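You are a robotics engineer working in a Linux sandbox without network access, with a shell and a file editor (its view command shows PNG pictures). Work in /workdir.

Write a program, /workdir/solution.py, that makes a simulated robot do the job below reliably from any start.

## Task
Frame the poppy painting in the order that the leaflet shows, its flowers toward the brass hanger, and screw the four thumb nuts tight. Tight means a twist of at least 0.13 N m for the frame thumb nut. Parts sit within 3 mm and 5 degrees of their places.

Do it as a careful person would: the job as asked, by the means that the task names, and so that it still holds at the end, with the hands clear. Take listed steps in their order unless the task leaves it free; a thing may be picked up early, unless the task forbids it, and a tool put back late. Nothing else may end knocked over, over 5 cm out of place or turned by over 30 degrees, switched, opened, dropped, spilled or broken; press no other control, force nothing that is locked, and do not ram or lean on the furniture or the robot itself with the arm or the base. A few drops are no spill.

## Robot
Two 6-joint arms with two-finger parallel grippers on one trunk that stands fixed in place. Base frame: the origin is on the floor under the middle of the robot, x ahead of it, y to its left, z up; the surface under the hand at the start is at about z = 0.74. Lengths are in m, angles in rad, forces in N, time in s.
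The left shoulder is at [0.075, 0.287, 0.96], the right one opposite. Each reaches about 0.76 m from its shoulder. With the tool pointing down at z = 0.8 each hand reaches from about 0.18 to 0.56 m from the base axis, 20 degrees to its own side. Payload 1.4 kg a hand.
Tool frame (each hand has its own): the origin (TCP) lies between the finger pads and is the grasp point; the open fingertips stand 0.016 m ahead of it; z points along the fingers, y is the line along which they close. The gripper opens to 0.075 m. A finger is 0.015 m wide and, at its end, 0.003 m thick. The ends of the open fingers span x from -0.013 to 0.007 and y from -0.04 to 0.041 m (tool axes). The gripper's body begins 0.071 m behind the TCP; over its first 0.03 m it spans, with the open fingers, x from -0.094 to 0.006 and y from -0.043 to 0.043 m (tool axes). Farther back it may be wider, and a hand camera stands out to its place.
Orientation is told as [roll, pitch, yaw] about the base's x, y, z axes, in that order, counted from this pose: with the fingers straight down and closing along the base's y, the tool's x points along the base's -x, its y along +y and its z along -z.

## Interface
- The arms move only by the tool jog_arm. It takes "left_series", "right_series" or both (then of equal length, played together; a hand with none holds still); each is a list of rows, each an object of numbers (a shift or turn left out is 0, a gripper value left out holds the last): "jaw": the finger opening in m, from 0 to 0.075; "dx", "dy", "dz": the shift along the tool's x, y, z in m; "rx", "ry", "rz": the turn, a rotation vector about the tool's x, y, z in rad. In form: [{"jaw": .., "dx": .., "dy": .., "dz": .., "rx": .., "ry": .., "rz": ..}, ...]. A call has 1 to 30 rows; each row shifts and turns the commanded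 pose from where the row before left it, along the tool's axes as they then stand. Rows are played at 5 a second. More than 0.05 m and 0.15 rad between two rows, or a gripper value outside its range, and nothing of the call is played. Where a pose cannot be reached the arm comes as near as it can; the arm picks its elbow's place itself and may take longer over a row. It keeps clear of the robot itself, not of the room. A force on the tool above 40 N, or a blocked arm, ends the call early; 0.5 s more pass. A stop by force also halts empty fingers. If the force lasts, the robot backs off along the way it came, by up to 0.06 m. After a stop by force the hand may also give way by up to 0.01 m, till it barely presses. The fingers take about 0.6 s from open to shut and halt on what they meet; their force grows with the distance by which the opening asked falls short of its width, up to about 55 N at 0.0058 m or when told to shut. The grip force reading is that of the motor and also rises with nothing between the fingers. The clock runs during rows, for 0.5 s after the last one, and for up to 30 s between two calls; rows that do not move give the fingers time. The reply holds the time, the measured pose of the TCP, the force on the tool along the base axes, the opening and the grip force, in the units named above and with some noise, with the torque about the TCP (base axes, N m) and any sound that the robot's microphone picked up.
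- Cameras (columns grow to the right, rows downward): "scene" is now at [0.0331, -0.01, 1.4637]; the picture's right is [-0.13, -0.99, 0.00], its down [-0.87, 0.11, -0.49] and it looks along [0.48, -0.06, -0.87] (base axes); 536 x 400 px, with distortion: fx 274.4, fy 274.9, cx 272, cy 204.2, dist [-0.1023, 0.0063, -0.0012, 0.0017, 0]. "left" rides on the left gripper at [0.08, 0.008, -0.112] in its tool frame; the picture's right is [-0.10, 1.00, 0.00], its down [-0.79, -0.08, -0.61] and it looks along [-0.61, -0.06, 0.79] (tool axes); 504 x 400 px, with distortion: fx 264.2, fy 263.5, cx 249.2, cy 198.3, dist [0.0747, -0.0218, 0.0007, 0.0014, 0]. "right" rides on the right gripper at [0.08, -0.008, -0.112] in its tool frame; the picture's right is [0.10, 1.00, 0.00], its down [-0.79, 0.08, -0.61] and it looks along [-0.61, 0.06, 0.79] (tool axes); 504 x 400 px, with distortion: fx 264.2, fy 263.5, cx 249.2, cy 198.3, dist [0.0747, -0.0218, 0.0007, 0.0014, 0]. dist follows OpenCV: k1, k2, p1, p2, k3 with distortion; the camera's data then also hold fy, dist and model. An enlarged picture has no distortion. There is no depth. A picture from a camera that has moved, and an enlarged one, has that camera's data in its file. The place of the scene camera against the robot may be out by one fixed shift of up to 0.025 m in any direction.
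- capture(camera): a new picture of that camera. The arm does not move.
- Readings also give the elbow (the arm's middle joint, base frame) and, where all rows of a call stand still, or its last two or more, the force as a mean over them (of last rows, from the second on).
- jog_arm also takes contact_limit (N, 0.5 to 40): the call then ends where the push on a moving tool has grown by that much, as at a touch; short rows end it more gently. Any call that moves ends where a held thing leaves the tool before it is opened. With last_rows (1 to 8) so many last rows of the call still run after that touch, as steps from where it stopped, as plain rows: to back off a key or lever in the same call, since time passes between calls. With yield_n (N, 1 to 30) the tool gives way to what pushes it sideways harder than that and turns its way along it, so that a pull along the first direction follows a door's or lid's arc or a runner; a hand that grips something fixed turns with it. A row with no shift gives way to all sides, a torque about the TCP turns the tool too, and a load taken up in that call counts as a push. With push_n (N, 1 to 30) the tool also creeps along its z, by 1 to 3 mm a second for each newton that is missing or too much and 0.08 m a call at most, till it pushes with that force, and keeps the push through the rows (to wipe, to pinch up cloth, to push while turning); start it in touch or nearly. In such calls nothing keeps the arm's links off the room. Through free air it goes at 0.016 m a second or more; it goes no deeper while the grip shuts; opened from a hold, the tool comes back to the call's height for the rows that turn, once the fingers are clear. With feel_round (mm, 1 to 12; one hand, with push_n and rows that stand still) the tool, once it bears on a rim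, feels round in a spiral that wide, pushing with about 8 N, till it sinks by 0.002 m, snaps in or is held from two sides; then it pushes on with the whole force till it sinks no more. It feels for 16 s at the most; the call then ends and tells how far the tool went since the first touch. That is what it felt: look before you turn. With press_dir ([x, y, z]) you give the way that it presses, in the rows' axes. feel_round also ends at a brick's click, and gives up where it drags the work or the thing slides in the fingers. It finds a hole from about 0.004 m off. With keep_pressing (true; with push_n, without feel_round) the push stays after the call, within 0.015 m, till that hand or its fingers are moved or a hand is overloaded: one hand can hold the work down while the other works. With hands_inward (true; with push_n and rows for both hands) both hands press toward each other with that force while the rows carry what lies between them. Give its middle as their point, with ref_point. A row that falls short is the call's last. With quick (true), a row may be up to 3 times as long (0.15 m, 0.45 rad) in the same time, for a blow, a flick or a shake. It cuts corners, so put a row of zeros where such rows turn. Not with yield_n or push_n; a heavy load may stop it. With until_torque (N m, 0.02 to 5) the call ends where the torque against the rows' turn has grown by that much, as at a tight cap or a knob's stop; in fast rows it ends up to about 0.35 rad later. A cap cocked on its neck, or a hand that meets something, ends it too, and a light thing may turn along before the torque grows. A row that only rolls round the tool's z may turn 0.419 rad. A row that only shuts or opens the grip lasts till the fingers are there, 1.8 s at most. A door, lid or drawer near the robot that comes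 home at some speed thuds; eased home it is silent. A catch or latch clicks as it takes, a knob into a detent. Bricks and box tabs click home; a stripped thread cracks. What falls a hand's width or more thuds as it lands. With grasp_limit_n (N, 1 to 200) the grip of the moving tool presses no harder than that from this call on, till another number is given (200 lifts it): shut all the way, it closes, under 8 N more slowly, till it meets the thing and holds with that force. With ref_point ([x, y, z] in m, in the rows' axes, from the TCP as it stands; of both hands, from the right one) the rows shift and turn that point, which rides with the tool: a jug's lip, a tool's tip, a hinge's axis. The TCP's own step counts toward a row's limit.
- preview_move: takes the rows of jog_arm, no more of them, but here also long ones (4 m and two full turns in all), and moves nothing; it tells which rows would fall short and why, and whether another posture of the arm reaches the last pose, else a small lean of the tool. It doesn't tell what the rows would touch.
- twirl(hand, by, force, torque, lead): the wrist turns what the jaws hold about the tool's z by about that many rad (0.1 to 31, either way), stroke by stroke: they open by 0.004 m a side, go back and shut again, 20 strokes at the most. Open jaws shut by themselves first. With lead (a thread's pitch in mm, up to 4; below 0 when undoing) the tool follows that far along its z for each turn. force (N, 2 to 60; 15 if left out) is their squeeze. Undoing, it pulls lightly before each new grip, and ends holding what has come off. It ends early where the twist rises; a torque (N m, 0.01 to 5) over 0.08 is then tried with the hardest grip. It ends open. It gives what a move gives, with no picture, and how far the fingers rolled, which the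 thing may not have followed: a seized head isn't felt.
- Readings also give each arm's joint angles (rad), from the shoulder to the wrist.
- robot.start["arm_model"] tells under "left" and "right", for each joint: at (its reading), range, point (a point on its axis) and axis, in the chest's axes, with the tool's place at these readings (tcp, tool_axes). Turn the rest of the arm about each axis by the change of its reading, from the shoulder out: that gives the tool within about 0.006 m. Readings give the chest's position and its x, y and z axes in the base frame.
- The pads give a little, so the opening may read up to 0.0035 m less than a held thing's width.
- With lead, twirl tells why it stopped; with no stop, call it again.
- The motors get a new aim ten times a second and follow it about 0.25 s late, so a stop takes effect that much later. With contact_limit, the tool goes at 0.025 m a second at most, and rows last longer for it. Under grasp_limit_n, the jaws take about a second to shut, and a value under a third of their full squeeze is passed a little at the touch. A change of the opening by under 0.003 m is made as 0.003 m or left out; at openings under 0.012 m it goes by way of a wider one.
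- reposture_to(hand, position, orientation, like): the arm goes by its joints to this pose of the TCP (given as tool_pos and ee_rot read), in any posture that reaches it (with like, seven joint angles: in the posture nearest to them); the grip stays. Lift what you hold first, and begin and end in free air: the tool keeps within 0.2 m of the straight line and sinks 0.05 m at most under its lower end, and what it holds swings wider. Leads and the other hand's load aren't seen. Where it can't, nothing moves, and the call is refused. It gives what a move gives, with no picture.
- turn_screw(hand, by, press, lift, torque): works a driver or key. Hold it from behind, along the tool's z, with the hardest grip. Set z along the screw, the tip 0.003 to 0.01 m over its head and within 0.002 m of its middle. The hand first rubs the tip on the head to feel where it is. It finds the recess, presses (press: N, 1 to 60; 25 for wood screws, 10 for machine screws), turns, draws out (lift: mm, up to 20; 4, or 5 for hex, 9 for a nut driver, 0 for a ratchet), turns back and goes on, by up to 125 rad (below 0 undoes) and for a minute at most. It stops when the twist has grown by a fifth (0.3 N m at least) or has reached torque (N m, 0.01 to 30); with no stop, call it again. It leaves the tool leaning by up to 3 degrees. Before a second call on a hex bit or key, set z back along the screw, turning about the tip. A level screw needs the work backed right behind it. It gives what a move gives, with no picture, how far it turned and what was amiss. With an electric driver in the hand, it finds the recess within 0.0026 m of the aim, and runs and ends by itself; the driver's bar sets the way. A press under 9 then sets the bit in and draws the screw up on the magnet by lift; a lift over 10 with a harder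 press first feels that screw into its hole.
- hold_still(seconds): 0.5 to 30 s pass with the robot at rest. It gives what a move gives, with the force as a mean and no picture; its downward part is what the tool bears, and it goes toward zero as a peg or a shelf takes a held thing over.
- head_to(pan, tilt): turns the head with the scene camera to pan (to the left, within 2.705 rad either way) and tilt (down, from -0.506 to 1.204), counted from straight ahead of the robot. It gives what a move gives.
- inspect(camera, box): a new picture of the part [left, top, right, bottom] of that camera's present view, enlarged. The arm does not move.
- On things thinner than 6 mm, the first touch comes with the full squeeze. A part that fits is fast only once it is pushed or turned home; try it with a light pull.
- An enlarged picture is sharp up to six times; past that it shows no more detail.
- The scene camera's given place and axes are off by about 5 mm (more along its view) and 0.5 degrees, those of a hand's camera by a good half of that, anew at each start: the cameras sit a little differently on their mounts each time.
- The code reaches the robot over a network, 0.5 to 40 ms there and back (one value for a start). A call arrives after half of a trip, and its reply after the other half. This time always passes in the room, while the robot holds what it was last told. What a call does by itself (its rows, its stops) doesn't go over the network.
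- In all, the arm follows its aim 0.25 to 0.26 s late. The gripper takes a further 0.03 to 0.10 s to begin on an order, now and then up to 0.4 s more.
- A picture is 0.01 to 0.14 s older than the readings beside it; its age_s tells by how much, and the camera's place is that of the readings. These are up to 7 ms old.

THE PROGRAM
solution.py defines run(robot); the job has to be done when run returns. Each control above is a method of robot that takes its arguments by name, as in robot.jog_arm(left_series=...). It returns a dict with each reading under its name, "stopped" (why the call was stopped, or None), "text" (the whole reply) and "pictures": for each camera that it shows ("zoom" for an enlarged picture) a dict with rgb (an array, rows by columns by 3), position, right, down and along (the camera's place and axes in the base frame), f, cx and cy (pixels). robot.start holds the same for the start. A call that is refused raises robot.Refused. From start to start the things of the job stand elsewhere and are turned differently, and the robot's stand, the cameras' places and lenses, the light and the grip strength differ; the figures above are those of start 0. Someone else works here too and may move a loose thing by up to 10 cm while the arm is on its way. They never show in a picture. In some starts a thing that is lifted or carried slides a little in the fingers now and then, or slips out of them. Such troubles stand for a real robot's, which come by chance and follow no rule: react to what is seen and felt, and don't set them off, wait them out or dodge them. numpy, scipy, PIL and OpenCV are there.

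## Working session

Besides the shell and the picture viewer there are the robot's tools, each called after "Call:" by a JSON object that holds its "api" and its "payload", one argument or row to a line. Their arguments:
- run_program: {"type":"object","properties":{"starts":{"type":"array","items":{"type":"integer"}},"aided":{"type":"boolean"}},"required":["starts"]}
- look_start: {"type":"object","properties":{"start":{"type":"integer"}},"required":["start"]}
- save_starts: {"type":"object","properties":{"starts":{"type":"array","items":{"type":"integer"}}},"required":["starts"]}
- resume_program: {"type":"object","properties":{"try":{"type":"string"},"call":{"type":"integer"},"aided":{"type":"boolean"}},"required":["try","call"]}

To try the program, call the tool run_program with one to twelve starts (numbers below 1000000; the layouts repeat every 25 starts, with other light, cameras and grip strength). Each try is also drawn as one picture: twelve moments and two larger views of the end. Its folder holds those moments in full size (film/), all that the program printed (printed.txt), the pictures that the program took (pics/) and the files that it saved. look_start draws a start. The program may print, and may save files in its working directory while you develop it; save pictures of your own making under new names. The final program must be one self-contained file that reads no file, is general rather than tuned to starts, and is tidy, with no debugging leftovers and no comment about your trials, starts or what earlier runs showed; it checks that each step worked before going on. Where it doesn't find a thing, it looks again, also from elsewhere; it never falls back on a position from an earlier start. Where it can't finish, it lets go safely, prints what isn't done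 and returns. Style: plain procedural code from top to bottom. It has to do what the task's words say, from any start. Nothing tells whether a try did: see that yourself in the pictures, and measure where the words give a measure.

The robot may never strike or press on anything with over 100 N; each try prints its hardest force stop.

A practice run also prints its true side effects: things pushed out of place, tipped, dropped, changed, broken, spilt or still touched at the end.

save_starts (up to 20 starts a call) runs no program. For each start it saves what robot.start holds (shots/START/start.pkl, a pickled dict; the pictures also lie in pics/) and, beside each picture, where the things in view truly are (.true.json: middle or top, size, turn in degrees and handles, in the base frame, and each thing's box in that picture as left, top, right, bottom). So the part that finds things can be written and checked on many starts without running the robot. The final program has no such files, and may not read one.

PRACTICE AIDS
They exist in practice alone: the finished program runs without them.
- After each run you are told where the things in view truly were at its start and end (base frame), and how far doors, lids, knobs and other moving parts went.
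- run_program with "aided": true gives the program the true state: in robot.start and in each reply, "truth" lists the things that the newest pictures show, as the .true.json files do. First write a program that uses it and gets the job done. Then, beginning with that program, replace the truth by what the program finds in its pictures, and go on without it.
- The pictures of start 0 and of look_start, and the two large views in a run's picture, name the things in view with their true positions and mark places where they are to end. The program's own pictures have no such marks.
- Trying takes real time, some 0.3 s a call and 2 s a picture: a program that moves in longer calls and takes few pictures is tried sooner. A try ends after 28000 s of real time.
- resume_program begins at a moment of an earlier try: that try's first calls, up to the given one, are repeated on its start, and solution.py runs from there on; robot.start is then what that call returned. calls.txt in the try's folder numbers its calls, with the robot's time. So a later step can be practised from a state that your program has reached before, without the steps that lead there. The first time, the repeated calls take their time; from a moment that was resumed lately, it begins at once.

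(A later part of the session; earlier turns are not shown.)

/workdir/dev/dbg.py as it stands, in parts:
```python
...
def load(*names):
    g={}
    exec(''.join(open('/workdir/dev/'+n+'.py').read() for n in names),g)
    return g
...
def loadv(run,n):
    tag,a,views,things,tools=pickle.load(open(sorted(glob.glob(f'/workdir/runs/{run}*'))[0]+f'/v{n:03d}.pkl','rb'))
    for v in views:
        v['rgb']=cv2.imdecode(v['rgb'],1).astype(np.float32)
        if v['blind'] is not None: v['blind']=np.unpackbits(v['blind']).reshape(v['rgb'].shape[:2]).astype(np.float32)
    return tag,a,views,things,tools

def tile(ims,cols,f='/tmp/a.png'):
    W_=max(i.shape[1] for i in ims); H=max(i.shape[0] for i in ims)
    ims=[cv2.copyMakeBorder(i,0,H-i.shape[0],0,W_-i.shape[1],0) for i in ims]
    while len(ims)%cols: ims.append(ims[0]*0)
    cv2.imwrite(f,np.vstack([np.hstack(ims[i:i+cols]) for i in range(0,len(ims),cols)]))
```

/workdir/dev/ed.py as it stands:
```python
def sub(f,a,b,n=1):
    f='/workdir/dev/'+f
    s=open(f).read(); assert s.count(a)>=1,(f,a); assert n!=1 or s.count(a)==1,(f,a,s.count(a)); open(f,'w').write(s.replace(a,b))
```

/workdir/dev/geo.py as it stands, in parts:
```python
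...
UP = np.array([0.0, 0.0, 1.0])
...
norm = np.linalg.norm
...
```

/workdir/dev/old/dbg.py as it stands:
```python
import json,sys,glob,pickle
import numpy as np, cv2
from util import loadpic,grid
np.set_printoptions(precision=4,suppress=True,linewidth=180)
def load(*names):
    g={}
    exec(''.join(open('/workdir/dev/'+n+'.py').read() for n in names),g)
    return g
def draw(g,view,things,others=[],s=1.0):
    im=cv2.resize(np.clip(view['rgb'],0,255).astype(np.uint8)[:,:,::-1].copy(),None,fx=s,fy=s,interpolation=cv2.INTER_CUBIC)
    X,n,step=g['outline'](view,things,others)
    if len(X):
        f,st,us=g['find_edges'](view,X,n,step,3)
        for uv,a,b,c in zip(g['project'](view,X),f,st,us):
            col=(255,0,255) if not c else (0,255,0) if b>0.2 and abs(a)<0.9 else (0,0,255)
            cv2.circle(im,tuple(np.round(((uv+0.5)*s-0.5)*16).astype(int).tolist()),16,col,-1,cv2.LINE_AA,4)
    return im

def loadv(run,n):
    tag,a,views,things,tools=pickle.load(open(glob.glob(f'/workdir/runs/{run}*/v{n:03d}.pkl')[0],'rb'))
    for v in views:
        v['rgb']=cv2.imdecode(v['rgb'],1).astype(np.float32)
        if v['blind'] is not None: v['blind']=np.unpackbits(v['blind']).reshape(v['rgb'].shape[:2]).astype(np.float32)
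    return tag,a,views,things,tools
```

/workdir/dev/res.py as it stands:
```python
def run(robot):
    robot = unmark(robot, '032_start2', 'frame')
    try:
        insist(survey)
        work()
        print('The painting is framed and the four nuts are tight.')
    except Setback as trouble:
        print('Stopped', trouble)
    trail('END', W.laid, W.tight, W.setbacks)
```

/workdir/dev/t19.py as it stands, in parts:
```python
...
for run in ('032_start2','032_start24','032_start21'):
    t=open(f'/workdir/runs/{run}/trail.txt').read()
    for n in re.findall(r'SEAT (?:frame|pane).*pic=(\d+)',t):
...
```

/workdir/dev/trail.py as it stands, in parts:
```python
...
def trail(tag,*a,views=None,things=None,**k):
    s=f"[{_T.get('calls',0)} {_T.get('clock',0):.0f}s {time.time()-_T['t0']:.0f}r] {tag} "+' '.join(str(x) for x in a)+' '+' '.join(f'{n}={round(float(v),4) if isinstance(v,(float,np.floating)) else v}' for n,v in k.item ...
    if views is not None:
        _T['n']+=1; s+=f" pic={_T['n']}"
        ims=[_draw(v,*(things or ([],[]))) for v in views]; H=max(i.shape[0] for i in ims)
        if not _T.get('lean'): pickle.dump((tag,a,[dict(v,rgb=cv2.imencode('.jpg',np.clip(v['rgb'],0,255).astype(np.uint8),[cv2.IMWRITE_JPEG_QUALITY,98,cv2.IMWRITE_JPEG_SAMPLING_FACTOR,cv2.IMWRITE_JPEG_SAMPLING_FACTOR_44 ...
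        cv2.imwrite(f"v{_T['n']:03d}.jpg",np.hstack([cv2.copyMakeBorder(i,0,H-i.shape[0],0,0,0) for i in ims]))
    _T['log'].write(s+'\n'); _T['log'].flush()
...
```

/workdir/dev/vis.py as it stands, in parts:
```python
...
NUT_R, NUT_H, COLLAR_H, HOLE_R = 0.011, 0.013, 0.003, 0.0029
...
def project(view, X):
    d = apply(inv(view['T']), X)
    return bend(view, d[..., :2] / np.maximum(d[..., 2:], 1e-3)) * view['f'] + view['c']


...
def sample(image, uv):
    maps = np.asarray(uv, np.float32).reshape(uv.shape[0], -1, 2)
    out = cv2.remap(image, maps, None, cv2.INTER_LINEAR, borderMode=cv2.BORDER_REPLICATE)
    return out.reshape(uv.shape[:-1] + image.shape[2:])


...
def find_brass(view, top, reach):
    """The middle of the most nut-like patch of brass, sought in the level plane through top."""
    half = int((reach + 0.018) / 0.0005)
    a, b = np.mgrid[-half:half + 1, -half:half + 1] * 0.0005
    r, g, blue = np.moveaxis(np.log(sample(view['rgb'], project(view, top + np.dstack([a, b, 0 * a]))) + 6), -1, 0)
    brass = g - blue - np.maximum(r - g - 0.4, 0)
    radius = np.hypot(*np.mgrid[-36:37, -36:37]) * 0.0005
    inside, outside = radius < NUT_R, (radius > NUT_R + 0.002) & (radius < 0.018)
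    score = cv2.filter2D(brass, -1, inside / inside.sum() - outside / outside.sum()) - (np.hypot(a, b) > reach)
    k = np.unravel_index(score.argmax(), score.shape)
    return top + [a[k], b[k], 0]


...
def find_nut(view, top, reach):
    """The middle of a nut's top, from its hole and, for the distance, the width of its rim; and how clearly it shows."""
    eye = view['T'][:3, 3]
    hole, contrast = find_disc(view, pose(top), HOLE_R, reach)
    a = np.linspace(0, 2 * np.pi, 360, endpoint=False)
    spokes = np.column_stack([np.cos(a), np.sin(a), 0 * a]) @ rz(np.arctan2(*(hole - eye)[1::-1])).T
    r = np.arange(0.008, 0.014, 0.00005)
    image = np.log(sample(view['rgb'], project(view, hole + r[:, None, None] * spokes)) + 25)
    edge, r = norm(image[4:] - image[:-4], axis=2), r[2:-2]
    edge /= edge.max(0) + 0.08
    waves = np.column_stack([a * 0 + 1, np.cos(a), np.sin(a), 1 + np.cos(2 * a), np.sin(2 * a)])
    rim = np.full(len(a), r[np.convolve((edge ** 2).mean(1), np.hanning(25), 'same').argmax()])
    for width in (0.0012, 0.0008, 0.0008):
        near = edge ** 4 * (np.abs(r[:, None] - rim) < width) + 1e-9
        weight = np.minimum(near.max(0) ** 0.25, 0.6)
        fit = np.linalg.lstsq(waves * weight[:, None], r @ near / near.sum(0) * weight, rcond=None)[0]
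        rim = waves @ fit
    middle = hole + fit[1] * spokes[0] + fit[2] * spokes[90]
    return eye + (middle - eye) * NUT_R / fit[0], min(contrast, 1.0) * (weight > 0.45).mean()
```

Call:
{"api": "run_program", "payload": {
  "starts": [19,7,11,12,2]
}}

```text
start 19: the program ran to its end; ended at 50 s after 25 calls; force stops 0; side effects: none; picture: runs/036_start19/film.png
truly, at the start (base frame, m): frame back middle [0.544, 0.076, 0.763], turned 112.0 degrees; poppy painting middle [0.551, -0.175, 0.755], turned -58.0 degrees; red window mount middle [0.323, 0.187, 0.755], turned -90.0 degrees; cream window mount middle [0.387, -0.214, 0.755], turned -95.0 degrees; gilt slip middle [0.34, -0.031, 0.755], turned -90.0 degrees; acrylic pane middle [0.345, 0.36, 0.755], turned -90.0 degrees; walnut frame middle [0.569, 0.382, 0.746], turned 67.0 degrees; frame thumb nut middle [0.282, -0.223, 0.746], turned 32.0 degrees; frame thumb nut middle [0.767, -0.293, 0.746], turned -76.0 degrees; frame thumb nut middle [0.574, -0.349, 0.746], turned 27.0 degrees; frame thumb nut middle [0.42, -0.356, 0.746], turned -97.0 degrees; sheet rest middle [0.323, 0.187, 0.747], turned -90.0 degrees; red tube middle [0.363, -0.439, 0.748], turned -5.0 degrees; white box right front ear middle [0.328, -0.551, 0.741], turned to -0.0 degrees (shut 90.0, open 0.0); sheet rest middle [0.34, -0.031, 0.747], turned -90.0 degrees; white box inner wall middle [0.433, -0.5, 0.741], turned to -0.0 degrees (shut 90.0, open 0.0)
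truly, at the end (base frame, m): frame back middle [0.544, 0.076, 0.763], turned 112.0 degrees; poppy painting middle [0.551, -0.175, 0.755], turned -58.0 degrees; red window mount middle [0.323, 0.187, 0.755], turned -90.0 degrees; cream window mount middle [0.387, -0.214, 0.755], turned -95.0 degrees; gilt slip middle [0.34, -0.031, 0.755], turned -90.0 degrees; acrylic pane middle [0.345, 0.36, 0.755], turned -90.0 degrees; walnut frame middle [0.569, 0.382, 0.746], turned 67.0 degrees; frame thumb nut middle [0.282, -0.223, 0.746], turned 32.0 degrees; frame thumb nut middle [0.767, -0.293, 0.746], turned -76.0 degrees; frame thumb nut middle [0.574, -0.349, 0.746], turned 27.0 degrees; frame thumb nut middle [0.42, -0.356, 0.746], turned -97.0 degrees; sheet rest middle [0.345, 0.36, 0.747], turned -90.0 degrees; white box right front ear middle [0.328, -0.551, 0.741], turned to -0.0 degrees (shut 90.0, open 0.0); red tube middle [0.363, -0.439, 0.748], turned -5.0 degrees; sheet rest middle [0.323, 0.187, 0.747], turned -90.0 degrees; white box right side middle [0.328, -0.653, 0.741], turned to -0.0 degrees (shut 90.0, open 0.0)
truly, parts that move: white box right front ear turns from 90 (shut) to 0 (open) degrees: -0 at the start, -0 to -0 on the way, -0 at the end; white box inner wall turns from 90 (shut) to 0 (open) degrees: -0 at the start, -0 to -0 on the way, -0 at the end; white box wall top turns from 90 (shut) to 0 (open) degrees: -0 at the start, -0 to -0 on the way, -0 at the end; white box right side turns from 90 (shut) to 0 (open) degrees: -0 at the start, -0 to -0 on the way, -0 at the end

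start 7: the program ran to its end; ended at 75 s after 43 calls; force stops 0; side effects: none; picture: runs/036_start7/film.png
truly, at the start (base frame, m): frame back middle [0.609, 0.085, 0.763], turned 78.0 degrees; poppy painting middle [0.649, -0.157, 0.755], turned -88.0 degrees; red window mount middle [0.431, 0.12, 0.755], turned -89.0 degrees; cream window mount middle [0.403, -0.257, 0.755], turned -90.0 degrees; gilt slip middle [0.392, -0.058, 0.755], turned -100.0 degrees; acrylic pane middle [0.435, 0.346, 0.755], turned -92.0 degrees; walnut frame middle [0.635, 0.348, 0.746], turned -124.0 degrees; frame thumb nut middle [0.747, -0.304, 0.746], turned -11.0 degrees; frame thumb nut middle [0.318, -0.287, 0.746], turned 138.0 degrees; frame thumb nut middle [0.559, -0.421, 0.746], turned -168.0 degrees; frame thumb nut middle [0.523, -0.254, 0.746], turned 37.0 degrees; sheet rest middle [0.431, 0.12, 0.747], turned -89.0 degrees; red tube middle [0.413, -0.489, 0.748], turned -5.0 degrees; white box right front ear middle [0.378, -0.602, 0.741], turned to -0.0 degrees (shut 90.0, open 0.0); sheet rest middle [0.392, -0.058, 0.747], turned -100.0 degrees; sheet rest middle [0.435, 0.346, 0.747], turned -92.0 degrees
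truly, at the end (base frame, m): frame back middle [0.609, 0.085, 0.763], turned 78.0 degrees; poppy painting middle [0.649, -0.157, 0.755], turned -88.0 degrees; red window mount middle [0.431, 0.12, 0.755], turned -89.0 degrees; cream window mount middle [0.403, -0.257, 0.755], turned -90.0 degrees; gilt slip middle [0.392, -0.058, 0.755], turned -100.0 degrees; acrylic pane middle [0.435, 0.346, 0.755], turned -92.0 degrees; walnut frame middle [0.635, 0.348, 0.746], turned -124.0 degrees; frame thumb nut middle [0.496, -0.304, 0.746], turned -24.0 degrees; frame thumb nut middle [0.318, -0.287, 0.746], turned 138.0 degrees; frame thumb nut middle [0.559, -0.421, 0.746], turned -168.0 degrees; frame thumb nut middle [0.523, -0.254, 0.746], turned 37.0 degrees; red tube middle [0.413, -0.489, 0.748], turned -5.0 degrees; white box right front ear middle [0.378, -0.602, 0.741], turned to -0.0 degrees (shut 90.0, open 0.0); sheet rest middle [0.435, 0.346, 0.747], turned -92.0 degrees; white box right side middle [0.377, -0.704, 0.741], turned to -0.0 degrees (shut 90.0, open 0.0); white box inner wall middle [0.483, -0.55, 0.741], turned to -0.0 degrees (shut 90.0, open 0.0)
truly, parts that move: white box right front ear turns from 90 (shut) to 0 (open) degrees: -0 at the start, -0 to -0 on the way, -0 at the end; white box inner wall turns from 90 (shut) to 0 (open) degrees: -0 at the start, -0 to -0 on the way, -0 at the end; white box left front ear turns from 90 (shut) to 0 (open) degrees: -0 at the start, -0 to -0 on the way, -0 at the end; white box right side turns from 90 (shut) to 0 (open) degrees: -0 at the start, -0 to -0 on the way, -0 at the end

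start 11: the program ran to its end; ended at 49 s after 25 calls; force stops 0; side effects: none; picture: runs/036_start11/film.png
truly, at the start (base frame, m): frame back middle [0.591, -0.024, 0.763], turned 172.0 degrees; poppy painting middle [0.59, -0.314, 0.755], turned -96.0 degrees; red window mount middle [0.407, 0.052, 0.755], turned -91.0 degrees; cream window mount middle [0.393, -0.369, 0.755], turned -89.0 degrees; gilt slip middle [0.396, -0.176, 0.755], turned -85.0 degrees; acrylic pane middle [0.412, 0.225, 0.755], turned -89.0 degrees; walnut frame middle [0.591, 0.281, 0.746], turned -76.0 degrees; frame thumb nut middle [0.497, -0.369, 0.746], turned 129.0 degrees; frame thumb nut middle [0.514, -0.444, 0.746], turned -167.0 degrees; frame thumb nut middle [0.574, -0.2, 0.746], turned -55.0 degrees; frame thumb nut middle [0.71, -0.526, 0.746], turned -31.0 degrees; sheet rest middle [0.407, 0.052, 0.747], turned -91.0 degrees; sheet rest middle [0.396, -0.176, 0.747], turned -85.0 degrees; sheet rest middle [0.393, -0.369, 0.747], turned -89.0 degrees; sheet rest middle [0.412, 0.225, 0.747], turned -89.0 degrees; sheet rest middle [0.59, -0.314, 0.747], turned -96.0 degrees
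truly, at the end (base frame, m): frame back middle [0.591, -0.024, 0.763], turned 172.0 degrees; poppy painting middle [0.59, -0.314, 0.755], turned -96.0 degrees; red window mount middle [0.407, 0.052, 0.755], turned -91.0 degrees; cream window mount middle [0.393, -0.369, 0.755], turned -89.0 degrees; gilt slip middle [0.396, -0.176, 0.755], turned -85.0 degrees; acrylic pane middle [0.412, 0.225, 0.755], turned -89.0 degrees; walnut frame middle [0.591, 0.281, 0.746], turned -76.0 degrees; frame thumb nut middle [0.497, -0.369, 0.746], turned 129.0 degrees; frame thumb nut middle [0.514, -0.444, 0.746], turned -167.0 degrees; frame thumb nut middle [0.574, -0.2, 0.746], turned -55.0 degrees; frame thumb nut middle [0.71, -0.526, 0.746], turned -31.0 degrees; sheet rest middle [0.393, -0.369, 0.747], turned -89.0 degrees; sheet rest middle [0.412, 0.225, 0.747], turned -89.0 degrees; red tube middle [0.413, -0.589, 0.748], turned -5.0 degrees; white box right front ear middle [0.378, -0.702, 0.741], turned to -0.0 degrees (shut 90.0, open 0.0); white box inner wall middle [0.483, -0.65, 0.741], turned to -0.0 degrees (shut 90.0, open 0.0)
truly, parts that move: white box right front ear turns from 90 (shut) to 0 (open) degrees: -0 at the start, -0 to -0 on the way, -0 at the end; white box left front ear turns from 90 (shut) to 0 (open) degrees: -0 at the start, -0 to -0 on the way, -0 at the end; white box inner wall turns from 90 (shut) to 0 (open) degrees: -0 at the start, -0 to -0 on the way, -0 at the end; white box wall top turns from 90 (shut) to 0 (open) degrees: -0 at the start, -0 to -0 on the way, -0 at the end

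start 12: the program ran to its end; ended at 76 s after 43 calls; force stops 0; side effects: none; picture: runs/036_start12/film.png
truly, at the start (base frame, m): frame back middle [0.547, 0.063, 0.763], turned -84.0 degrees; poppy painting middle [0.59, -0.152, 0.755], turned -96.0 degrees; red window mount middle [0.331, 0.164, 0.755], turned -91.0 degrees; cream window mount middle [0.361, -0.202, 0.755], turned -101.0 degrees; gilt slip middle [0.306, -0.01, 0.755], turned -85.0 degrees; acrylic pane middle [0.318, 0.387, 0.755], turned -77.0 degrees; walnut frame middle [0.523, 0.318, 0.746], turned 11.0 degrees; frame thumb nut middle [0.388, -0.345, 0.746], turned 86.0 degrees; frame thumb nut middle [0.545, -0.32, 0.746], turned -18.0 degrees; frame thumb nut middle [0.661, -0.363, 0.746], turned -178.0 degrees; frame thumb nut middle [0.73, -0.252, 0.746], turned -103.0 degrees; red tube middle [0.313, -0.439, 0.748], turned -5.0 degrees; white box right front ear middle [0.278, -0.552, 0.741], turned to -0.0 degrees (shut 90.0, open 0.0); white box inner wall middle [0.383, -0.5, 0.741], turned to -0.0 degrees (shut 90.0, open 0.0); sheet rest middle [0.331, 0.164, 0.747], turned -91.0 degrees; white box wall top middle [0.383, -0.526, 0.741], turned to -0.0 degrees (shut 90.0, open 0.0)
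truly, at the end (base frame, m): frame back middle [0.547, 0.063, 0.763], turned -84.0 degrees; poppy painting middle [0.59, -0.152, 0.755], turned -96.0 degrees; red window mount middle [0.331, 0.164, 0.755], turned -91.0 degrees; cream window mount middle [0.361, -0.202, 0.755], turned -101.0 degrees; gilt slip middle [0.306, -0.01, 0.755], turned -85.0 degrees; acrylic pane middle [0.318, 0.387, 0.755], turned -77.0 degrees; walnut frame middle [0.523, 0.318, 0.746], turned 11.0 degrees; frame thumb nut middle [0.388, -0.345, 0.746], turned 86.0 degrees; frame thumb nut middle [0.545, -0.32, 0.746], turned -18.0 degrees; frame thumb nut middle [0.661, -0.363, 0.746], turned -178.0 degrees; frame thumb nut middle [0.564, -0.267, 0.746], turned -109.0 degrees; sheet rest middle [0.318, 0.387, 0.747], turned -77.0 degrees; red tube middle [0.313, -0.439, 0.748], turned -5.0 degrees; white box right front ear middle [0.278, -0.552, 0.741], turned to -0.0 degrees (shut 90.0, open 0.0); white box inner wall middle [0.383, -0.5, 0.741], turned to -0.0 degrees (shut 90.0, open 0.0); white box wall top middle [0.383, -0.526, 0.741], turned to -0.0 degrees (shut 90.0, open 0.0)
truly, parts that move: white box right front ear turns from 90 (shut) to 0 (open) degrees: -0 at the start, -0 to -0 on the way, -0 at the end; white box inner wall turns from 90 (shut) to 0 (open) degrees: -0 at the start, -0 to -0 on the way, -0 at the end; white box wall top turns from 90 (shut) to 0 (open) degrees: -0 at the start, -0 to -0 on the way, -0 at the end; white box front wall turns from 90 (shut) to 0 (open) degrees: -0 at the start, -0 to -0 on the way, -0 at the end; white box left front ear turns from 90 (shut) to 0 (open) degrees: -0 at the start, -0 to -0 on the way, -0 at the end

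start 2: the program ran to its end; ended at 53 s after 27 calls; force stops 0; side effects: none; picture: runs/036_start2/film.png
truly, at the start (base frame, m): frame back middle [0.482, -0.035, 0.763], turned 86.0 degrees; poppy painting middle [0.473, -0.277, 0.755], turned -102.0 degrees; red window mount middle [0.279, 0.032, 0.755], turned -96.0 degrees; cream window mount middle [0.317, -0.359, 0.755], turned -97.0 degrees; gilt slip middle [0.284, -0.179, 0.755], turned -87.0 degrees; acrylic pane middle [0.308, 0.219, 0.755], turned -71.0 degrees; walnut frame middle [0.496, 0.201, 0.746], turned -77.0 degrees; frame thumb nut middle [0.567, -0.397, 0.746], turned -64.0 degrees; frame thumb nut middle [0.22, -0.294, 0.746], turned -68.0 degrees; frame thumb nut middle [0.596, -0.232, 0.746], turned -95.0 degrees; frame thumb nut middle [0.454, -0.494, 0.746], turned 6.0 degrees; sheet rest middle [0.279, 0.032, 0.747], turned -96.0 degrees; sheet rest middle [0.317, -0.359, 0.747], turned -97.0 degrees; sheet rest middle [0.473, -0.277, 0.747], turned -102.0 degrees; sheet rest middle [0.284, -0.179, 0.747], turned -87.0 degrees; sheet rest middle [0.308, 0.219, 0.747], turned -71.0 degrees
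truly, at the end (base frame, m): frame back middle [0.482, -0.035, 0.763], turned 86.0 degrees; poppy painting middle [0.473, -0.277, 0.755], turned -102.0 degrees; red window mount middle [0.279, 0.032, 0.755], turned -96.0 degrees; cream window mount middle [0.317, -0.359, 0.755], turned -97.0 degrees; gilt slip middle [0.284, -0.179, 0.755], turned -87.0 degrees; acrylic pane middle [0.308, 0.219, 0.755], turned -71.0 degrees; walnut frame middle [0.496, 0.201, 0.746], turned -77.0 degrees; frame thumb nut middle [0.567, -0.397, 0.746], turned -64.0 degrees; frame thumb nut middle [0.22, -0.294, 0.746], turned -68.0 degrees; frame thumb nut middle [0.596, -0.232, 0.746], turned -95.0 degrees; frame thumb nut middle [0.454, -0.494, 0.746], turned 6.0 degrees; sheet rest middle [0.317, -0.359, 0.747], turned -97.0 degrees; sheet rest middle [0.308, 0.219, 0.747], turned -71.0 degrees; red tube middle [0.313, -0.589, 0.748], turned -5.0 degrees; white box right front ear middle [0.278, -0.702, 0.741], turned to -0.0 degrees (shut 90.0, open 0.0); white box inner wall middle [0.383, -0.65, 0.741], turned to -0.0 degrees (shut 90.0, open 0.0)
truly, parts that move: white box inner wall turns from 90 (shut) to 0 (open) degrees: -0 at the start, -0 to -0 on the way, -0 at the end; white box right front ear turns from 90 (shut) to 0 (open) degrees: -0 at the start, -0 to -0 on the way, -0 at the end
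```

```bash
cd /workdir; for s in 19 7 11 12 2; do echo == $s; awk '/MARK ready/{f=1} f' runs/036_start$s/trail.txt | grep -v travel | sed 's/array//g; s/  */ /g' | cut -c1-400; done
```

```text
== 19
[22 38s 66r] MARK ready call 22 
[22 38s 66r] ROOM [(([0., 0., 0.]), ([-0.3 , 0.52, 0.7 , 1. , 1. , 1.5 ])), (([0.72, 0. , 0.74]), ([ 0. , -0.21, 0. , 0.1 , 0.22, 0.3 ])), (([ 0.39, -0.44, 0.74]), ([-0.03, -0.01, 0. , 0.03, 0.01, 0.02])), (([ 0.52, -0.44, 0.74]), ([-0.06, -0.02, 0. , 0.06, 0.02, 0.02]))] 
[22 38s 67r] PICKS [(([ 0.78, -0.29, 0.74]), ([0.4 , 0.01, 0.95])), (([ 0.58, -0.35, 0.74]), ([ 1. , -0.09, 0.26])), (([ 0.43, -0.36, 0.74]), ([ 1. , -0.15, 0.26])), (([ 0.29, -0.23, 0.74]), ([0.84, 0.92, 0.26]))] 
[22 38s 67r] FETCH nut 0 0.95 [ 528. -329.45 740. ] 0.9833867002633335 
[24 44s 71r] nut seen [-27.42 5.59 20.5 ] clarity=0.0356 pic=17
[24 44s 71r] SETBACK a nut is not where it was 
== 7
[22 37s 64r] MARK ready call 22 
[22 37s 64r] ROOM [(([0., 0., 0.]), ([-0.3, 0.5, 0.7, 1. , 1. , 1.5])), (([0.75, 0. , 0.74]), ([ 0. , -0.12, 0. , 0.1 , 0.21, 0.3 ])), (([ 0.42, -0.48, 0.74]), ([-0.03, -0.01, 0. , 0.03, 0.01, 0.02])), (([ 0.55, -0.48, 0.74]), ([-0.06, -0.02, 0. , 0.06, 0.02, 0.02]))] 
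[22 37s 64r] PICKS [(([ 0.52, -0.24, 0.74]), ([1. , 0.13, 0.26])), (([ 0.74, -0.29, 0.74]), ([0.91, 0.01, 0.88])), (([ 0.56, -0.41, 0.74]), ([ 1. , -0.21, 0.26])), (([ 0.32, -0.27, 0.74]), ([0.71, 0.01, 0.26]))] 
[22 37s 65r] FETCH nut 1 0.88 [ 494.7 -290.33 740. ] 0.7459304951231353 
[24 43s 69r] nut seen [-0.63 -0.41 -7.67] clarity=0.725 pic=17
[27 48s 72r] straddle [-0.73 2.68 -0.39 7.44 0.6 5.45] 
[28 51s 74r] jaw 0.0198 0.022 21.2 
[32 60s 87r] down 0.825600975156493 
[34 63s 89r] FETCHED [ 0.49 -0.29 0.74] 
[36 66s 91r] nut seen [ 1.53 -0.09 -2.72] clarity=0.9944 pic=18
[38 68s 92r] nut seen [ 0. -0.22 0.03] clarity=0.9972 pic=19
[40 69s 93r] nut seen [ 0.17 -0.14 0.71] clarity=0.9972 pic=20
[41 70s 94r] straddle [ 0.7 -0.81 2.02 -8.86 -3.19 -6.13] 
== 11
[22 37s 57r] MARK ready call 22 
[22 37s 57r] ROOM [(([0., 0., 0.]), ([-0.3 , 0.43, 0.7 , 1. , 1. , 1.5 ])), (([0.73, 0. , 0.74]), ([ 0. , -0.24, 0. , 0.1 , 0.19, 0.3 ])), (([ 0.42, -0.59, 0.74]), ([-0.04, -0.01, 0. , 0.04, 0.01, 0.02]))] 
[22 37s 57r] PICKS [(([ 0.71, -0.53, 0.74]), ([ 0.71, -0.34, 0.82])), (([ 0.5 , -0.37, 0.74]), ([ 1. , -0.16, 0.26])), (([ 0.57, -0.2 , 0.74]), ([1. , 0.19, 0.26])), (([ 0.51, -0.45, 0.74]), ([ 1. , -0.31, 0.26]))] 
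[22 37s 57r] FETCH nut 0 0.82 [ 483. -313.5 740. ] 1.0 
[24 44s 61r] nut seen [10.76 7.9 1.46] clarity=0.1031 pic=17
[24 44s 61r] SETBACK a nut is not where it was 
== 12
[22 38s 65r] MARK ready call 22 
[22 38s 65r] ROOM [(([0., 0., 0.]), ([-0.3 , 0.49, 0.7 , 1. , 1. , 1.5 ])), (([0.68, 0. , 0.74]), ([ 0. , -0.14, 0. , 0.1 , 0.3 , 0.3 ])), (([ 0.33, -0.44, 0.74]), ([-0.03, -0.01, 0. , 0.03, 0.01, 0.02])), (([ 0.45, -0.44, 0.74]), ([-0.05, -0.02, 0. , 0.05, 0.02, 0.02]))] 
[22 38s 66r] PICKS [(([ 0.73, -0.25, 0.74]), ([0.62, 0.07, 0.82])), (([ 0.66, -0.36, 0.74]), ([ 1. , -0.11, 0.62])), (([ 0.55, -0.32, 0.74]), ([ 1. , -0.04, 0.26])), (([ 0.39, -0.34, 0.74]), ([ 1. , -0.13, 0.26]))] 
[22 38s 66r] FETCH nut 0 0.82 [ 570.68 -266.57 740. ] 1.0 
[24 44s 70r] nut seen [ 1.1 0.66 -3.9 ] clarity=1.0 pic=17
[27 49s 73r] straddle [ 0.47 0.02 1.21 -7.1 1.76 0.39] 
[28 52s 75r] jaw 0.0199 0.022 21.6 
[32 60s 87r] down 1.3826547054019978 
[34 63s 89r] FETCHED [ 0.57 -0.27 0.74] 
[36 65s 91r] nut seen [-3.74 -1.91 -2.23] clarity=0.8944 pic=18
[38 67s 92r] nut seen [-0.34 0.36 -0.11] clarity=0.9639 pic=19
[40 69s 93r] nut seen [ 0.55 -0.22 -0.22] clarity=0.9861 pic=20
[41 69s 94r] straddle [ 0.16 -0.7 0.9 -8.94 -1.83 1.02] 
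== 2
[22 38s 67r] MARK ready call 22 
[22 38s 67r] ROOM [(([0., 0., 0.]), ([-0.3 , 0.43, 0.7 , 1. , 1. , 1.5 ])), (([0.64, 0. , 0.74]), ([ 0. , -0.18, 0. , 0.1 , 0.13, 0.3 ])), (([ 0.33, -0.59, 0.74]), ([-0.04, -0.01, 0. , 0.04, 0.01, 0.02])), (([ 0.44, -0.6 , 0.74]), ([-0.04, -0.02, 0. , 0.04, 0.02, 0.02]))] 
[22 38s 67r] PICKS [(([ 0.57, -0.4 , 0.74]), ([ 1. , -0.2 , 0.26])), (([ 0.45, -0.5 , 0.74]), ([ 1. , -0.47, 0.26])), (([ 0.59, -0.24, 0.74]), ([1. , 0.12, 0.38])), (([ 0.22, -0.3 , 0.74]), ([ 0.09, 1.22, -0.05]))] 
[22 38s 68r] FETCH nut 3 -0.05 [ 419.56 -388.1 740. ] 1.0 
[24 44s 72r] nut seen [0.27 3.55 0.82] clarity=0.3864 pic=17
[24 44s 72r] SETBACK a nut is not where it was 
```

```bash
cd /workdir/dev; python3 - <<'E'
from dbg import *
ims=[]
for s in (19,7,11,12,2):
    tag,a,views,things,tools=loadv(f'036_start{s}',17)
    ims.append(np.clip(views[0]['rgb'],0,255).astype(np.uint8)[:,:,::-1].copy())
tile(ims,3)
E
```

```text
(no output)
```

View /tmp/a.png

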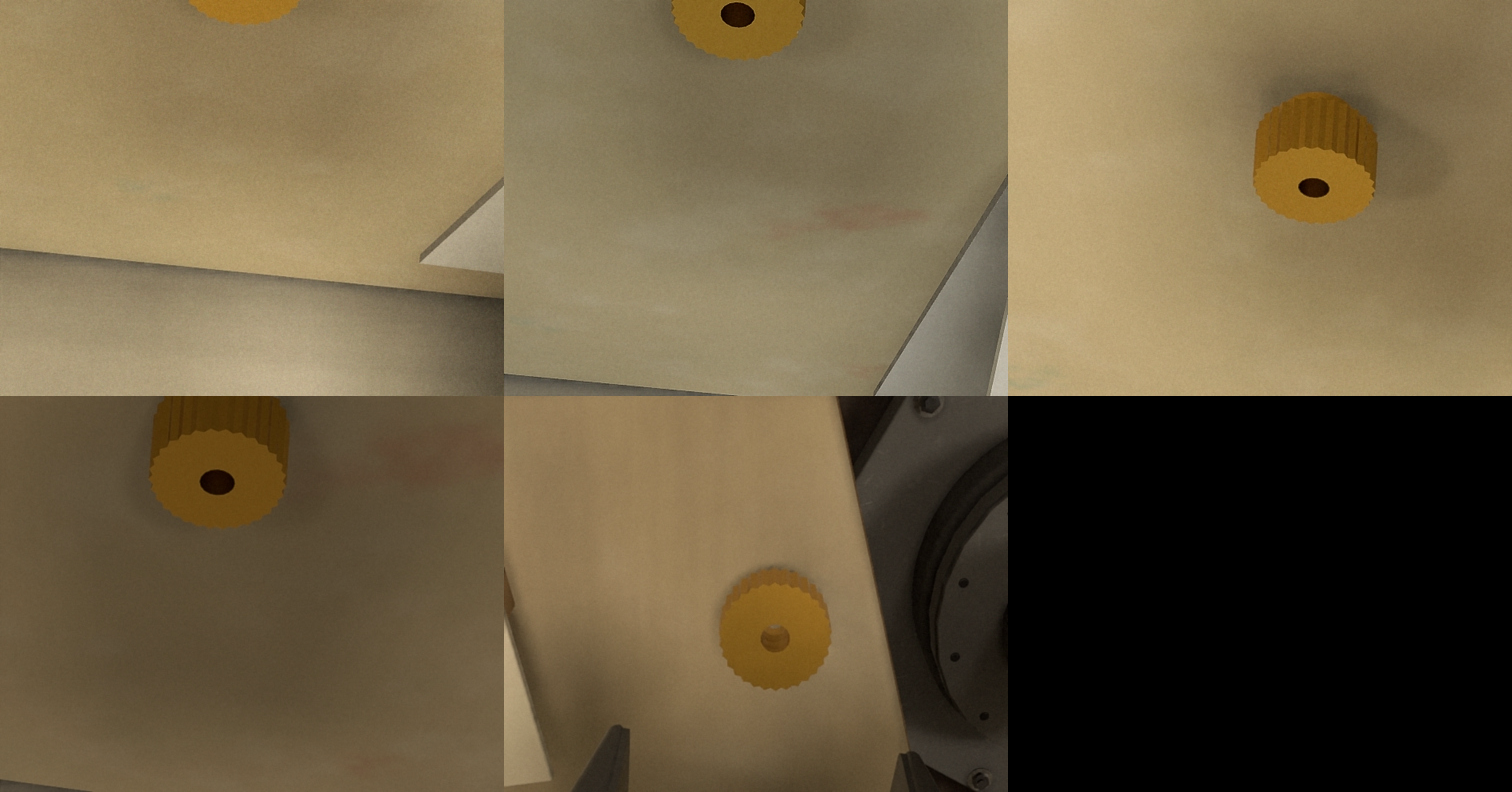

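```bash
cd /workdir/dev; python3 - <<'E'
from ed import sub
sub('vis.py','''    """The middle of the most nut-like patch of brass, sought in the level plane through top."""
    half = int((reach + 0.018) / 0.0005)
    a, b = np.mgrid[-half:half + 1, -half:half + 1] * 0.0005
    r, g, blue = np.moveaxis(np.log(sample(view['rgb'], project(view, top + np.dstack([a, b, 0 * a]))) + 6), -1, 0)
''','''    """Roughly where a nut's top is, from the most nut-like patch of brass near where it is expected."""
    half, middle = int((reach + 0.018) / 0.0005), top - 0.005 * UP
    a, b = np.mgrid[-half:half + 1, -half:half + 1] * 0.0005
    across = np.dstack([a, b]) @ np.linalg.svd([middle - view['T'][:3, 3]])[2][1:]
    r, g, blue = np.moveaxis(np.log(sample(view['rgb'], project(view, middle + across)) + 6), -1, 0)
''')
sub('vis.py','''    score = cv2.filter2D(brass, -1, inside / inside.sum() - outside / outside.sum()) - (np.hypot(a, b) > reach)
    k = np.unravel_index(score.argmax(), score.shape)
    return top + [a[k], b[k], 0]
''','''    score = cv2.filter2D(brass, -1, inside / inside.sum() - outside / outside.sum()) - 0.3 * (np.hypot(a, b) / reach) ** 4
    return top + across.reshape(-1, 3)[score.argmax()]
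''')
sub('vis.py','''min(contrast, 1.0) * (weight > 0.45).mean()''','''min(contrast, 1.0) * (weight > 0.45).mean() #C''')
E
cat > t21.py <<'E'
from dbg import *
import re
src=''.join(open('/workdir/dev/'+n+'.py').read() for n in ('geo','kin','vis')).replace("min(contrast, 1.0) * (weight > 0.45).mean() #C","(round(float(contrast),2), round(float((weight > 0.45).mean()),2), round(float(np.sqrt(np.average((r @ near / near.sum(0)-rim)**2,weights=weight))*1000),2),round(float(np.hypot(fit[3],fit[4])*1000),2),round(float(norm(fit[1:3])*1000),2))")
g={}; exec(src,g); globals().update(g)
for run,step in [(f'036_start{s}',1) for s in (19,7,11,12,2)]+[('032_start2',1),('035_start2',5)]:
    for m in list(re.finditer(r'nut seen \[(.*?)\] clarity=(\S+) pic=(\d+)',open(f'/workdir/runs/{run}/trail.txt').read()))[::step]:
        tag,a,views,things,tools=loadv(run,int(m[3])); v=views[0]
        top=things[0][0]['T'][:3,3]+NUT_H*UP-a[0]/1000
        near=find_brass(v,top,0.02)
        seen,c=find_nut(v,find_nut(v,near,0.008)[0],0.004)
        print(run,m[3],a[0].round(1),m[2][:4],'|',((near-top)*1000).round(1),((seen-top)*1000).round(1),c)
E
python3 t21.py
```

```text
036_start19 17 [-27.4   5.6  20.5] 0.03 | [-0.6  1.5 -0.8] [ 60.6  -3.7 -35.6] (0.1, 0.26, 0.28, 0.16, 0.15)
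036_start7 17 [-0.6 -0.4 -7.7] 0.72 | [-4.4 -1.1 -6.1] [-0.5 -0.4 -7.7] (2.42, 0.72, 0.24, 0.05, 0.41)
036_start7 18 [ 1.5 -0.1 -2.7] 0.99 | [ 0.  -0.5 -0. ] [ 1.6 -0.1 -2.8] (2.2, 0.99, 0.19, 0.1, 0.1)
036_start7 19 [ 0.  -0.2  0. ] 0.99 | [0. 0. 0.] [ 0.  -0.2  0. ] (2.49, 1.0, 0.19, 0.08, 0.07)
036_start7 20 [ 0.2 -0.1  0.7] 0.99 | [0.3 0.  0.4] [ 0.2 -0.1  0.7] (2.62, 1.0, 0.19, 0.08, 0.06)
036_start11 17 [10.8  7.9  1.5] 0.10 | [7.6 0.9 8.8] [17.1 -2.3  2.8] (2.34, 0.99, 0.19, 0.05, 0.11)
036_start12 17 [ 1.1  0.7 -3.9] 1.0 | [-2.5 -0.1 -3.1] [ 1.2  0.7 -4. ] (2.12, 1.0, 0.18, 0.11, 0.13)
036_start12 18 [-3.7 -1.9 -2.2] 0.89 | [-3.2 -1.7 -2.3] [-3.8 -1.9 -2.2] (1.63, 0.89, 0.22, 0.15, 0.14)
036_start12 19 [-0.3  0.4 -0.1] 0.96 | [-0.4  0.5 -0.3] [-0.3  0.4 -0.1] (1.9, 0.96, 0.23, 0.14, 0.12)
036_start12 20 [ 0.5 -0.2 -0.2] 0.98 | [ 0.  -0.5 -0. ] [ 0.6 -0.2 -0.2] (2.23, 0.98, 0.19, 0.11, 0.08)
036_start2 17 [0.3 3.5 0.8] 0.38 | [0.5 4.2 1.6] [0.3 3.6 0.7] (0.43, 0.91, 0.24, 0.09, 0.09)
032_start2 193 [0.2 4.5 4.6] 0.97 | [ 0.3  0.3 -0.2] [0.2 4.4 4.6] (1.64, 0.96, 0.21, 0.06, 0.09)
032_start2 194 [-0.4 -0.1  1.1] 0.98 | [-0.5 -0.6  0.8] [-0.4 -0.1  1.1] (2.18, 0.99, 0.2, 0.08, 0.07)
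032_start2 195 [-0.4 -0.   0.4] 0.97 | [-0.4 -0.2  0.2] [-0.4 -0.   0.3] (2.41, 0.97, 0.21, 0.11, 0.08)
032_start2 198 [-1.7  0.2  3.5] 0.93 | [ 0.4 -0.   0.2] [-1.7  0.2  3.5] (1.6, 0.94, 0.19, 0.29, 0.14)
032_start2 199 [ 0.2 -0.1  0.3] 1.0 | [0. 0. 0.] [ 0.2 -0.1  0.3] (1.98, 1.0, 0.17, 0.37, 0.11)
032_start2 200 [ 0.  -0.5  0.7] 1.0 | [-0.  -0.5  0. ] [ 0.  -0.5  0.7] (1.99, 1.0, 0.17, 0.42, 0.11)
032_start2 204 [ 4.5  1.9 -4.1] 0.85 | [-0.1  0.5  0.1] [ 4.5  1.9 -4.1] (2.28, 0.86, 0.28, 0.18, 0.23)
032_start2 205 [-0.4 -0.  -0. ] 0.86 | [-0.5  0.4 -0.3] [-0.4 -0.  -0. ] (2.38, 0.87, 0.3, 0.07, 0.19)
032_start2 212 [ -6.   -7.8 -13.7] 1.0 | [-8.6 -5.6 -4.2] [ -6.   -7.8 -13.8] (2.46, 1.0, 0.17, 1.06, 0.35)
032_start2 213 [-2.3  1.2  4.5] 0.7 | [3.2 0.6 2.5] [-2.5  1.3  4.5] (1.27, 0.68, 0.34, 0.75, 0.36)
032_start2 214 [-0.2  0.6 -0.4] 0.65 | [2.  0.8 1.6] [-0.4  0.6 -0.4] (0.99, 0.67, 0.34, 0.61, 0.34)
032_start2 215 [-4.4  2.7  8.2] 0.48 | [-2.2 -2.4  2.5] [-4.4  2.9  8.4] (0.88, 0.53, 0.4, 0.43, 0.22)
032_start2 216 [-15.9 -16.2  26. ] 0.49 | [-1.7  6.3  4.4] [-16.2 -17.1  26.8] (0.92, 0.53, 0.41, 0.21, 0.37)
032_start2 217 [-48.6  64.3 -64.1] 0.24 | [-2.9  3.5  4.6] [-41.2  39.1 -37.4] (0.81, 0.41, 0.36, 0.68, 0.14)
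032_start2 218 [-29.6  41.9 -56.7] 0.09 | [3.4 7.8 3.6] [ 27.9 -20.6  32. ] (0.23, 0.59, 0.28, 0.14, 0.34)
035_start2 7 [ 0.6 -0.7 -1.3] 0.88 | [ 0.7 -0.1  0.1] [ 0.6 -0.7 -1.3] (1.34, 0.9, 0.22, 0.1, 0.11)
035_start2 18 [-0.2 -0.   0. ] 1.0 | [-0.3  0.2 -0.3] [-0.2 -0.1 -0. ] (2.19, 1.0, 0.19, 0.04, 0.05)
035_start2 30 [-0.2  0.4 -0.4] 0.93 | [-0.2  0.5 -0.4] [-0.2  0.4 -0.4] (2.75, 0.95, 0.21, 0.08, 0.17)
035_start2 35 [-1.4 -0.9 -0.5] 0.88 | [-0.8 -1.2 -0.4] [-1.4 -0.9 -0.5] (2.44, 0.89, 0.26, 0.15, 0.14)
035_start2 40 [ 0.6  0.7 -0.4] 0.87 | [ 0.6  0.3 -0.2] [ 0.6  0.7 -0.4] (2.33, 0.88, 0.25, 0.13, 0.12)
035_start2 49 [-1.1  0.9  0.3] 0.92 | [-0.2  0.5 -0.4] [-1.   0.9  0.2] (2.09, 0.93, 0.23, 0.11, 0.12)
035_start2 62 [-0.6 -1.1  0.2] 0.86 | [-0. -1.  0.] [-0.6 -1.1  0.2] (2.6, 0.85, 0.26, 0.02, 0.22)
035_start2 67 [-0.2 -0.2  0.1] 0.95 | [0. 0. 0.] [-0.2 -0.2  0.1] (2.73, 0.95, 0.22, 0.06, 0.14)
035_start2 72 [-0.3 -0.7 -0.1] 0.93 | [-0.5 -0.8 -0.2] [-0.3 -0.7 -0.1] (2.49, 0.94, 0.22, 0.06, 0.15)
035_start2 80 [ 6.8  3.  -2. ] 0.99 | [3.9 3.3 2.5] [ 6.9  3.  -2.1] (1.94, 0.98, 0.19, 0.1, 0.12)
035_start2 94 [-0.  0.  0.] 0.91 | [-0.3 -0.1 -0.4] [-0.  0.  0.] (2.02, 0.92, 0.23, 0.03, 0.13)
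035_start2 101 [-1.2  0.9  0.6] 0.93 | [-1.1  0.8  0.7] [-1.2  0.9  0.5] (2.48, 0.93, 0.23, 0.11, 0.16)
035_start2 106 [-0.5 -0.6 -0.2] 0.94 | [-0.4 -0.9 -0.2] [-0.5 -0.6 -0.3] (2.61, 0.95, 0.22, 0.08, 0.12)
035_start2 111 [ 0.2  0.2 -0.1] 0.98 | [ 0.3 -0.1 -0.4] [ 0.2  0.2 -0.1] (2.4, 0.99, 0.21, 0.09, 0.12)
035_start2 131 [ 1.4  1.3 -1.4] 0.88 | [-0.2  0.4  0.1] [ 1.4  1.3 -1.4] (2.22, 0.89, 0.25, 0.16, 0.12)
035_start2 145 [-0.6 -0.   1. ] 0.99 | [0. 0. 0.] [-0.6 -0.   1. ] (2.79, 0.99, 0.21, 0.1, 0.1)
035_start2 150 [ 0.1 -0.6  0.4] 0.94 | [-0.2 -0.5 -0.1] [ 0.1 -0.6  0.4] (2.75, 0.95, 0.21, 0.11, 0.12)
035_start2 155 [-0.3 -0.4 -0.4] 0.95 | [ 0.1 -0.5 -0.4] [-0.3 -0.4 -0.4] (2.54, 0.95, 0.21, 0.09, 0.11)
```

```bash
cd /workdir; for s in 11 19; do grep -E "locate|MODEL|tips|spot nut|refit nut|level|travel right" runs/036_start$s/trail.txt | sed 's/array//g; s/  */ /g' | cut -c1-220; done
```

```text
[1 3s 2r] travel right [ 190. -470. 1000.] lift=0.0 room=0.002 margin=0.3348
[10 7s 30r] level [4.59 5.26 5.87 4.01 4.45 4.73 3.74] [ 5.03 -0.93 0.59] 
[10 7s 31r] level [ 0.38 0.79 1.04 -0.59 0.05 1.05 -0.51] [ 0.35 -0.29 0.47] 
[10 7s 32r] spot nut [ 708. -526.] score=0.8409
[10 7s 32r] refit nut 0 [ 0.21 -0.8 0. 0. 0. -0. ] share=0.7308 count=19 pic=8
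[10 7s 32r] spot nut [ 496. -370.] score=0.83
[10 7s 32r] refit nut 1 [ 0.34 -0.37 0. 0. 0. -0. ] share=0.8696 count=20 pic=9
[10 7s 32r] spot nut [ 572. -202.] score=0.8295
[10 7s 32r] refit nut 2 [ 1.38 0.4 0. 0. 0. -0. ] share=0.8571 count=30 pic=10
[10 7s 32r] spot nut [ 512. -444.] score=0.828
[10 7s 32r] refit nut 3 [ 0.41 -0.55 0. -0. -0. -0. ] share=1.0 count=22 pic=11
[10 7s 32r] travel right [ 400. -200. 900.] lift=0.0 room=0.002 margin=0.6581
[13 22s 40r] travel right [420. -80. 900.] lift=0.0 room=0.002 margin=0.7651
[16 26s 43r] travel right [ 340. -120. 900.] lift=0.0 room=0.002 margin=0.4912
[19 32s 47r] travel right [ 480. -200. 900.] lift=0.0 room=0.002 margin=0.7664
[22 37s 50r] tips right [-5.24 3.03 1.32] 0.4558574497135463 
[22 37s 54r] locate right share=0.9266 count=439 off=[ 1.31 -6.66 3.31 0.06 61.55 26.91] pic=13
[22 37s 55r] locate right share=0.782 count=349 off=[ 4.96 -6.66 -2.5 -7.7 6.46 6. ] pic=14
[22 37s 56r] locate right share=0.9211 count=334 off=[ 0.08 1.49 -1.54 -8.36 1.73 -3.19] pic=15
[22 37s 57r] locate right share=0.9022 count=250 off=[ 0.46 -0.37 0.22 7.21 -2.45 2.19] pic=16
[22 37s 57r] MODEL right 4 [-0.5 -0.5 0.6 3.72 -1.53 -1.82] [ 1.25 2.99 -0.26 12.94 20.66 -1.54 -1.04 -4.25 -7.32 3.69] 
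[22 37s 57r] travel right [ 697.33 -522.28 840.65] lift=0.0 room=0.002 margin=0.2081
[24 44s 62r] travel right [ 190. -470. 1000.] lift=0.0 room=0.002 margin=0.3145
[1 3s 2r] travel right [ 190. -470. 1000.] lift=0.0 room=0.002 margin=0.3348
[10 7s 35r] level [ 6.56 14.58 7.3 12.11 9.14 3.24 2.73] [ 9.55 0.62 -14.66] 
[10 7s 36r] level [-0.78 0.28 2.42 -2.26 -0.04 1.67 1.02] [ 0.02 -1.67 4. ] 
[10 7s 39r] spot nut [ 776. -292.] score=0.8616
[10 7s 40r] refit nut 0 [ 2. 0.05 0. 0. 0. -0. ] share=0.8077 count=21 pic=8
[10 7s 40r] spot nut [ 584. -348.] score=0.8184
[10 7s 40r] refit nut 1 [ 0.74 -1.28 0. 0. -0. -0. ] share=0.8276 count=24 pic=9
[10 7s 40r] spot nut [ 430. -358.] score=0.7777
[10 7s 40r] refit nut 2 [ 0.81 0.65 -0. 0. 0. -0. ] share=0.9615 count=25 pic=10
[10 7s 40r] spot nut [ 292. -226.] score=0.6219
[10 7s 40r] refit nut 3 [-0.09 0.61 -0. -0. -0. 0. ] share=0.9286 count=26 pic=11
[10 7s 40r] travel right [ 400. -200. 900.] lift=0.0 room=0.002 margin=0.6581
[13 23s 49r] travel right [420. -80. 900.] lift=0.0 room=0.002 margin=0.7651
[16 27s 52r] travel right [ 340. -120. 900.] lift=0.0 room=0.002 margin=0.4912
[19 33s 56r] travel right [ 480. -200. 900.] lift=0.0 room=0.002 margin=0.7664
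[22 38s 59r] tips right [ 0.99 -0.32 3.48] 0.2670640919203058 
[22 38s 62r] locate right share=0.9733 count=329 off=[ 12.56 -2.28 6.08 -17.24 -12.83 -20.33] pic=13
[22 38s 65r] locate right share=0.7403 count=349 off=[-0.14 -1.3 -1.58 -6.71 17.36 -1.29] pic=14
[22 38s 65r] locate right share=0.964 count=324 off=[ 1.36 -1.55 -2.61 -14.03 -2.67 -2.58] pic=15
[22 38s 66r] locate right share=0.8761 count=197 off=[ 1.16 0.52 -0.37 7.45 -2.11 5.01] pic=16
[22 38s 66r] MODEL right 4 [ 1.01 -0.9 0.37 0.93 1.26 2.08] [ 0.96 2.49 1.48 15.55 18.28 -5.26 -1.9 -4.61 -6.63 3.22] 
[22 38s 67r] travel right [ 766.7 -292.08 855.95] lift=0.0 room=0.002 margin=0.122
[24 44s 71r] travel right [ 190. -470. 1000.] lift=0.0 room=0.002 margin=0.3092
```

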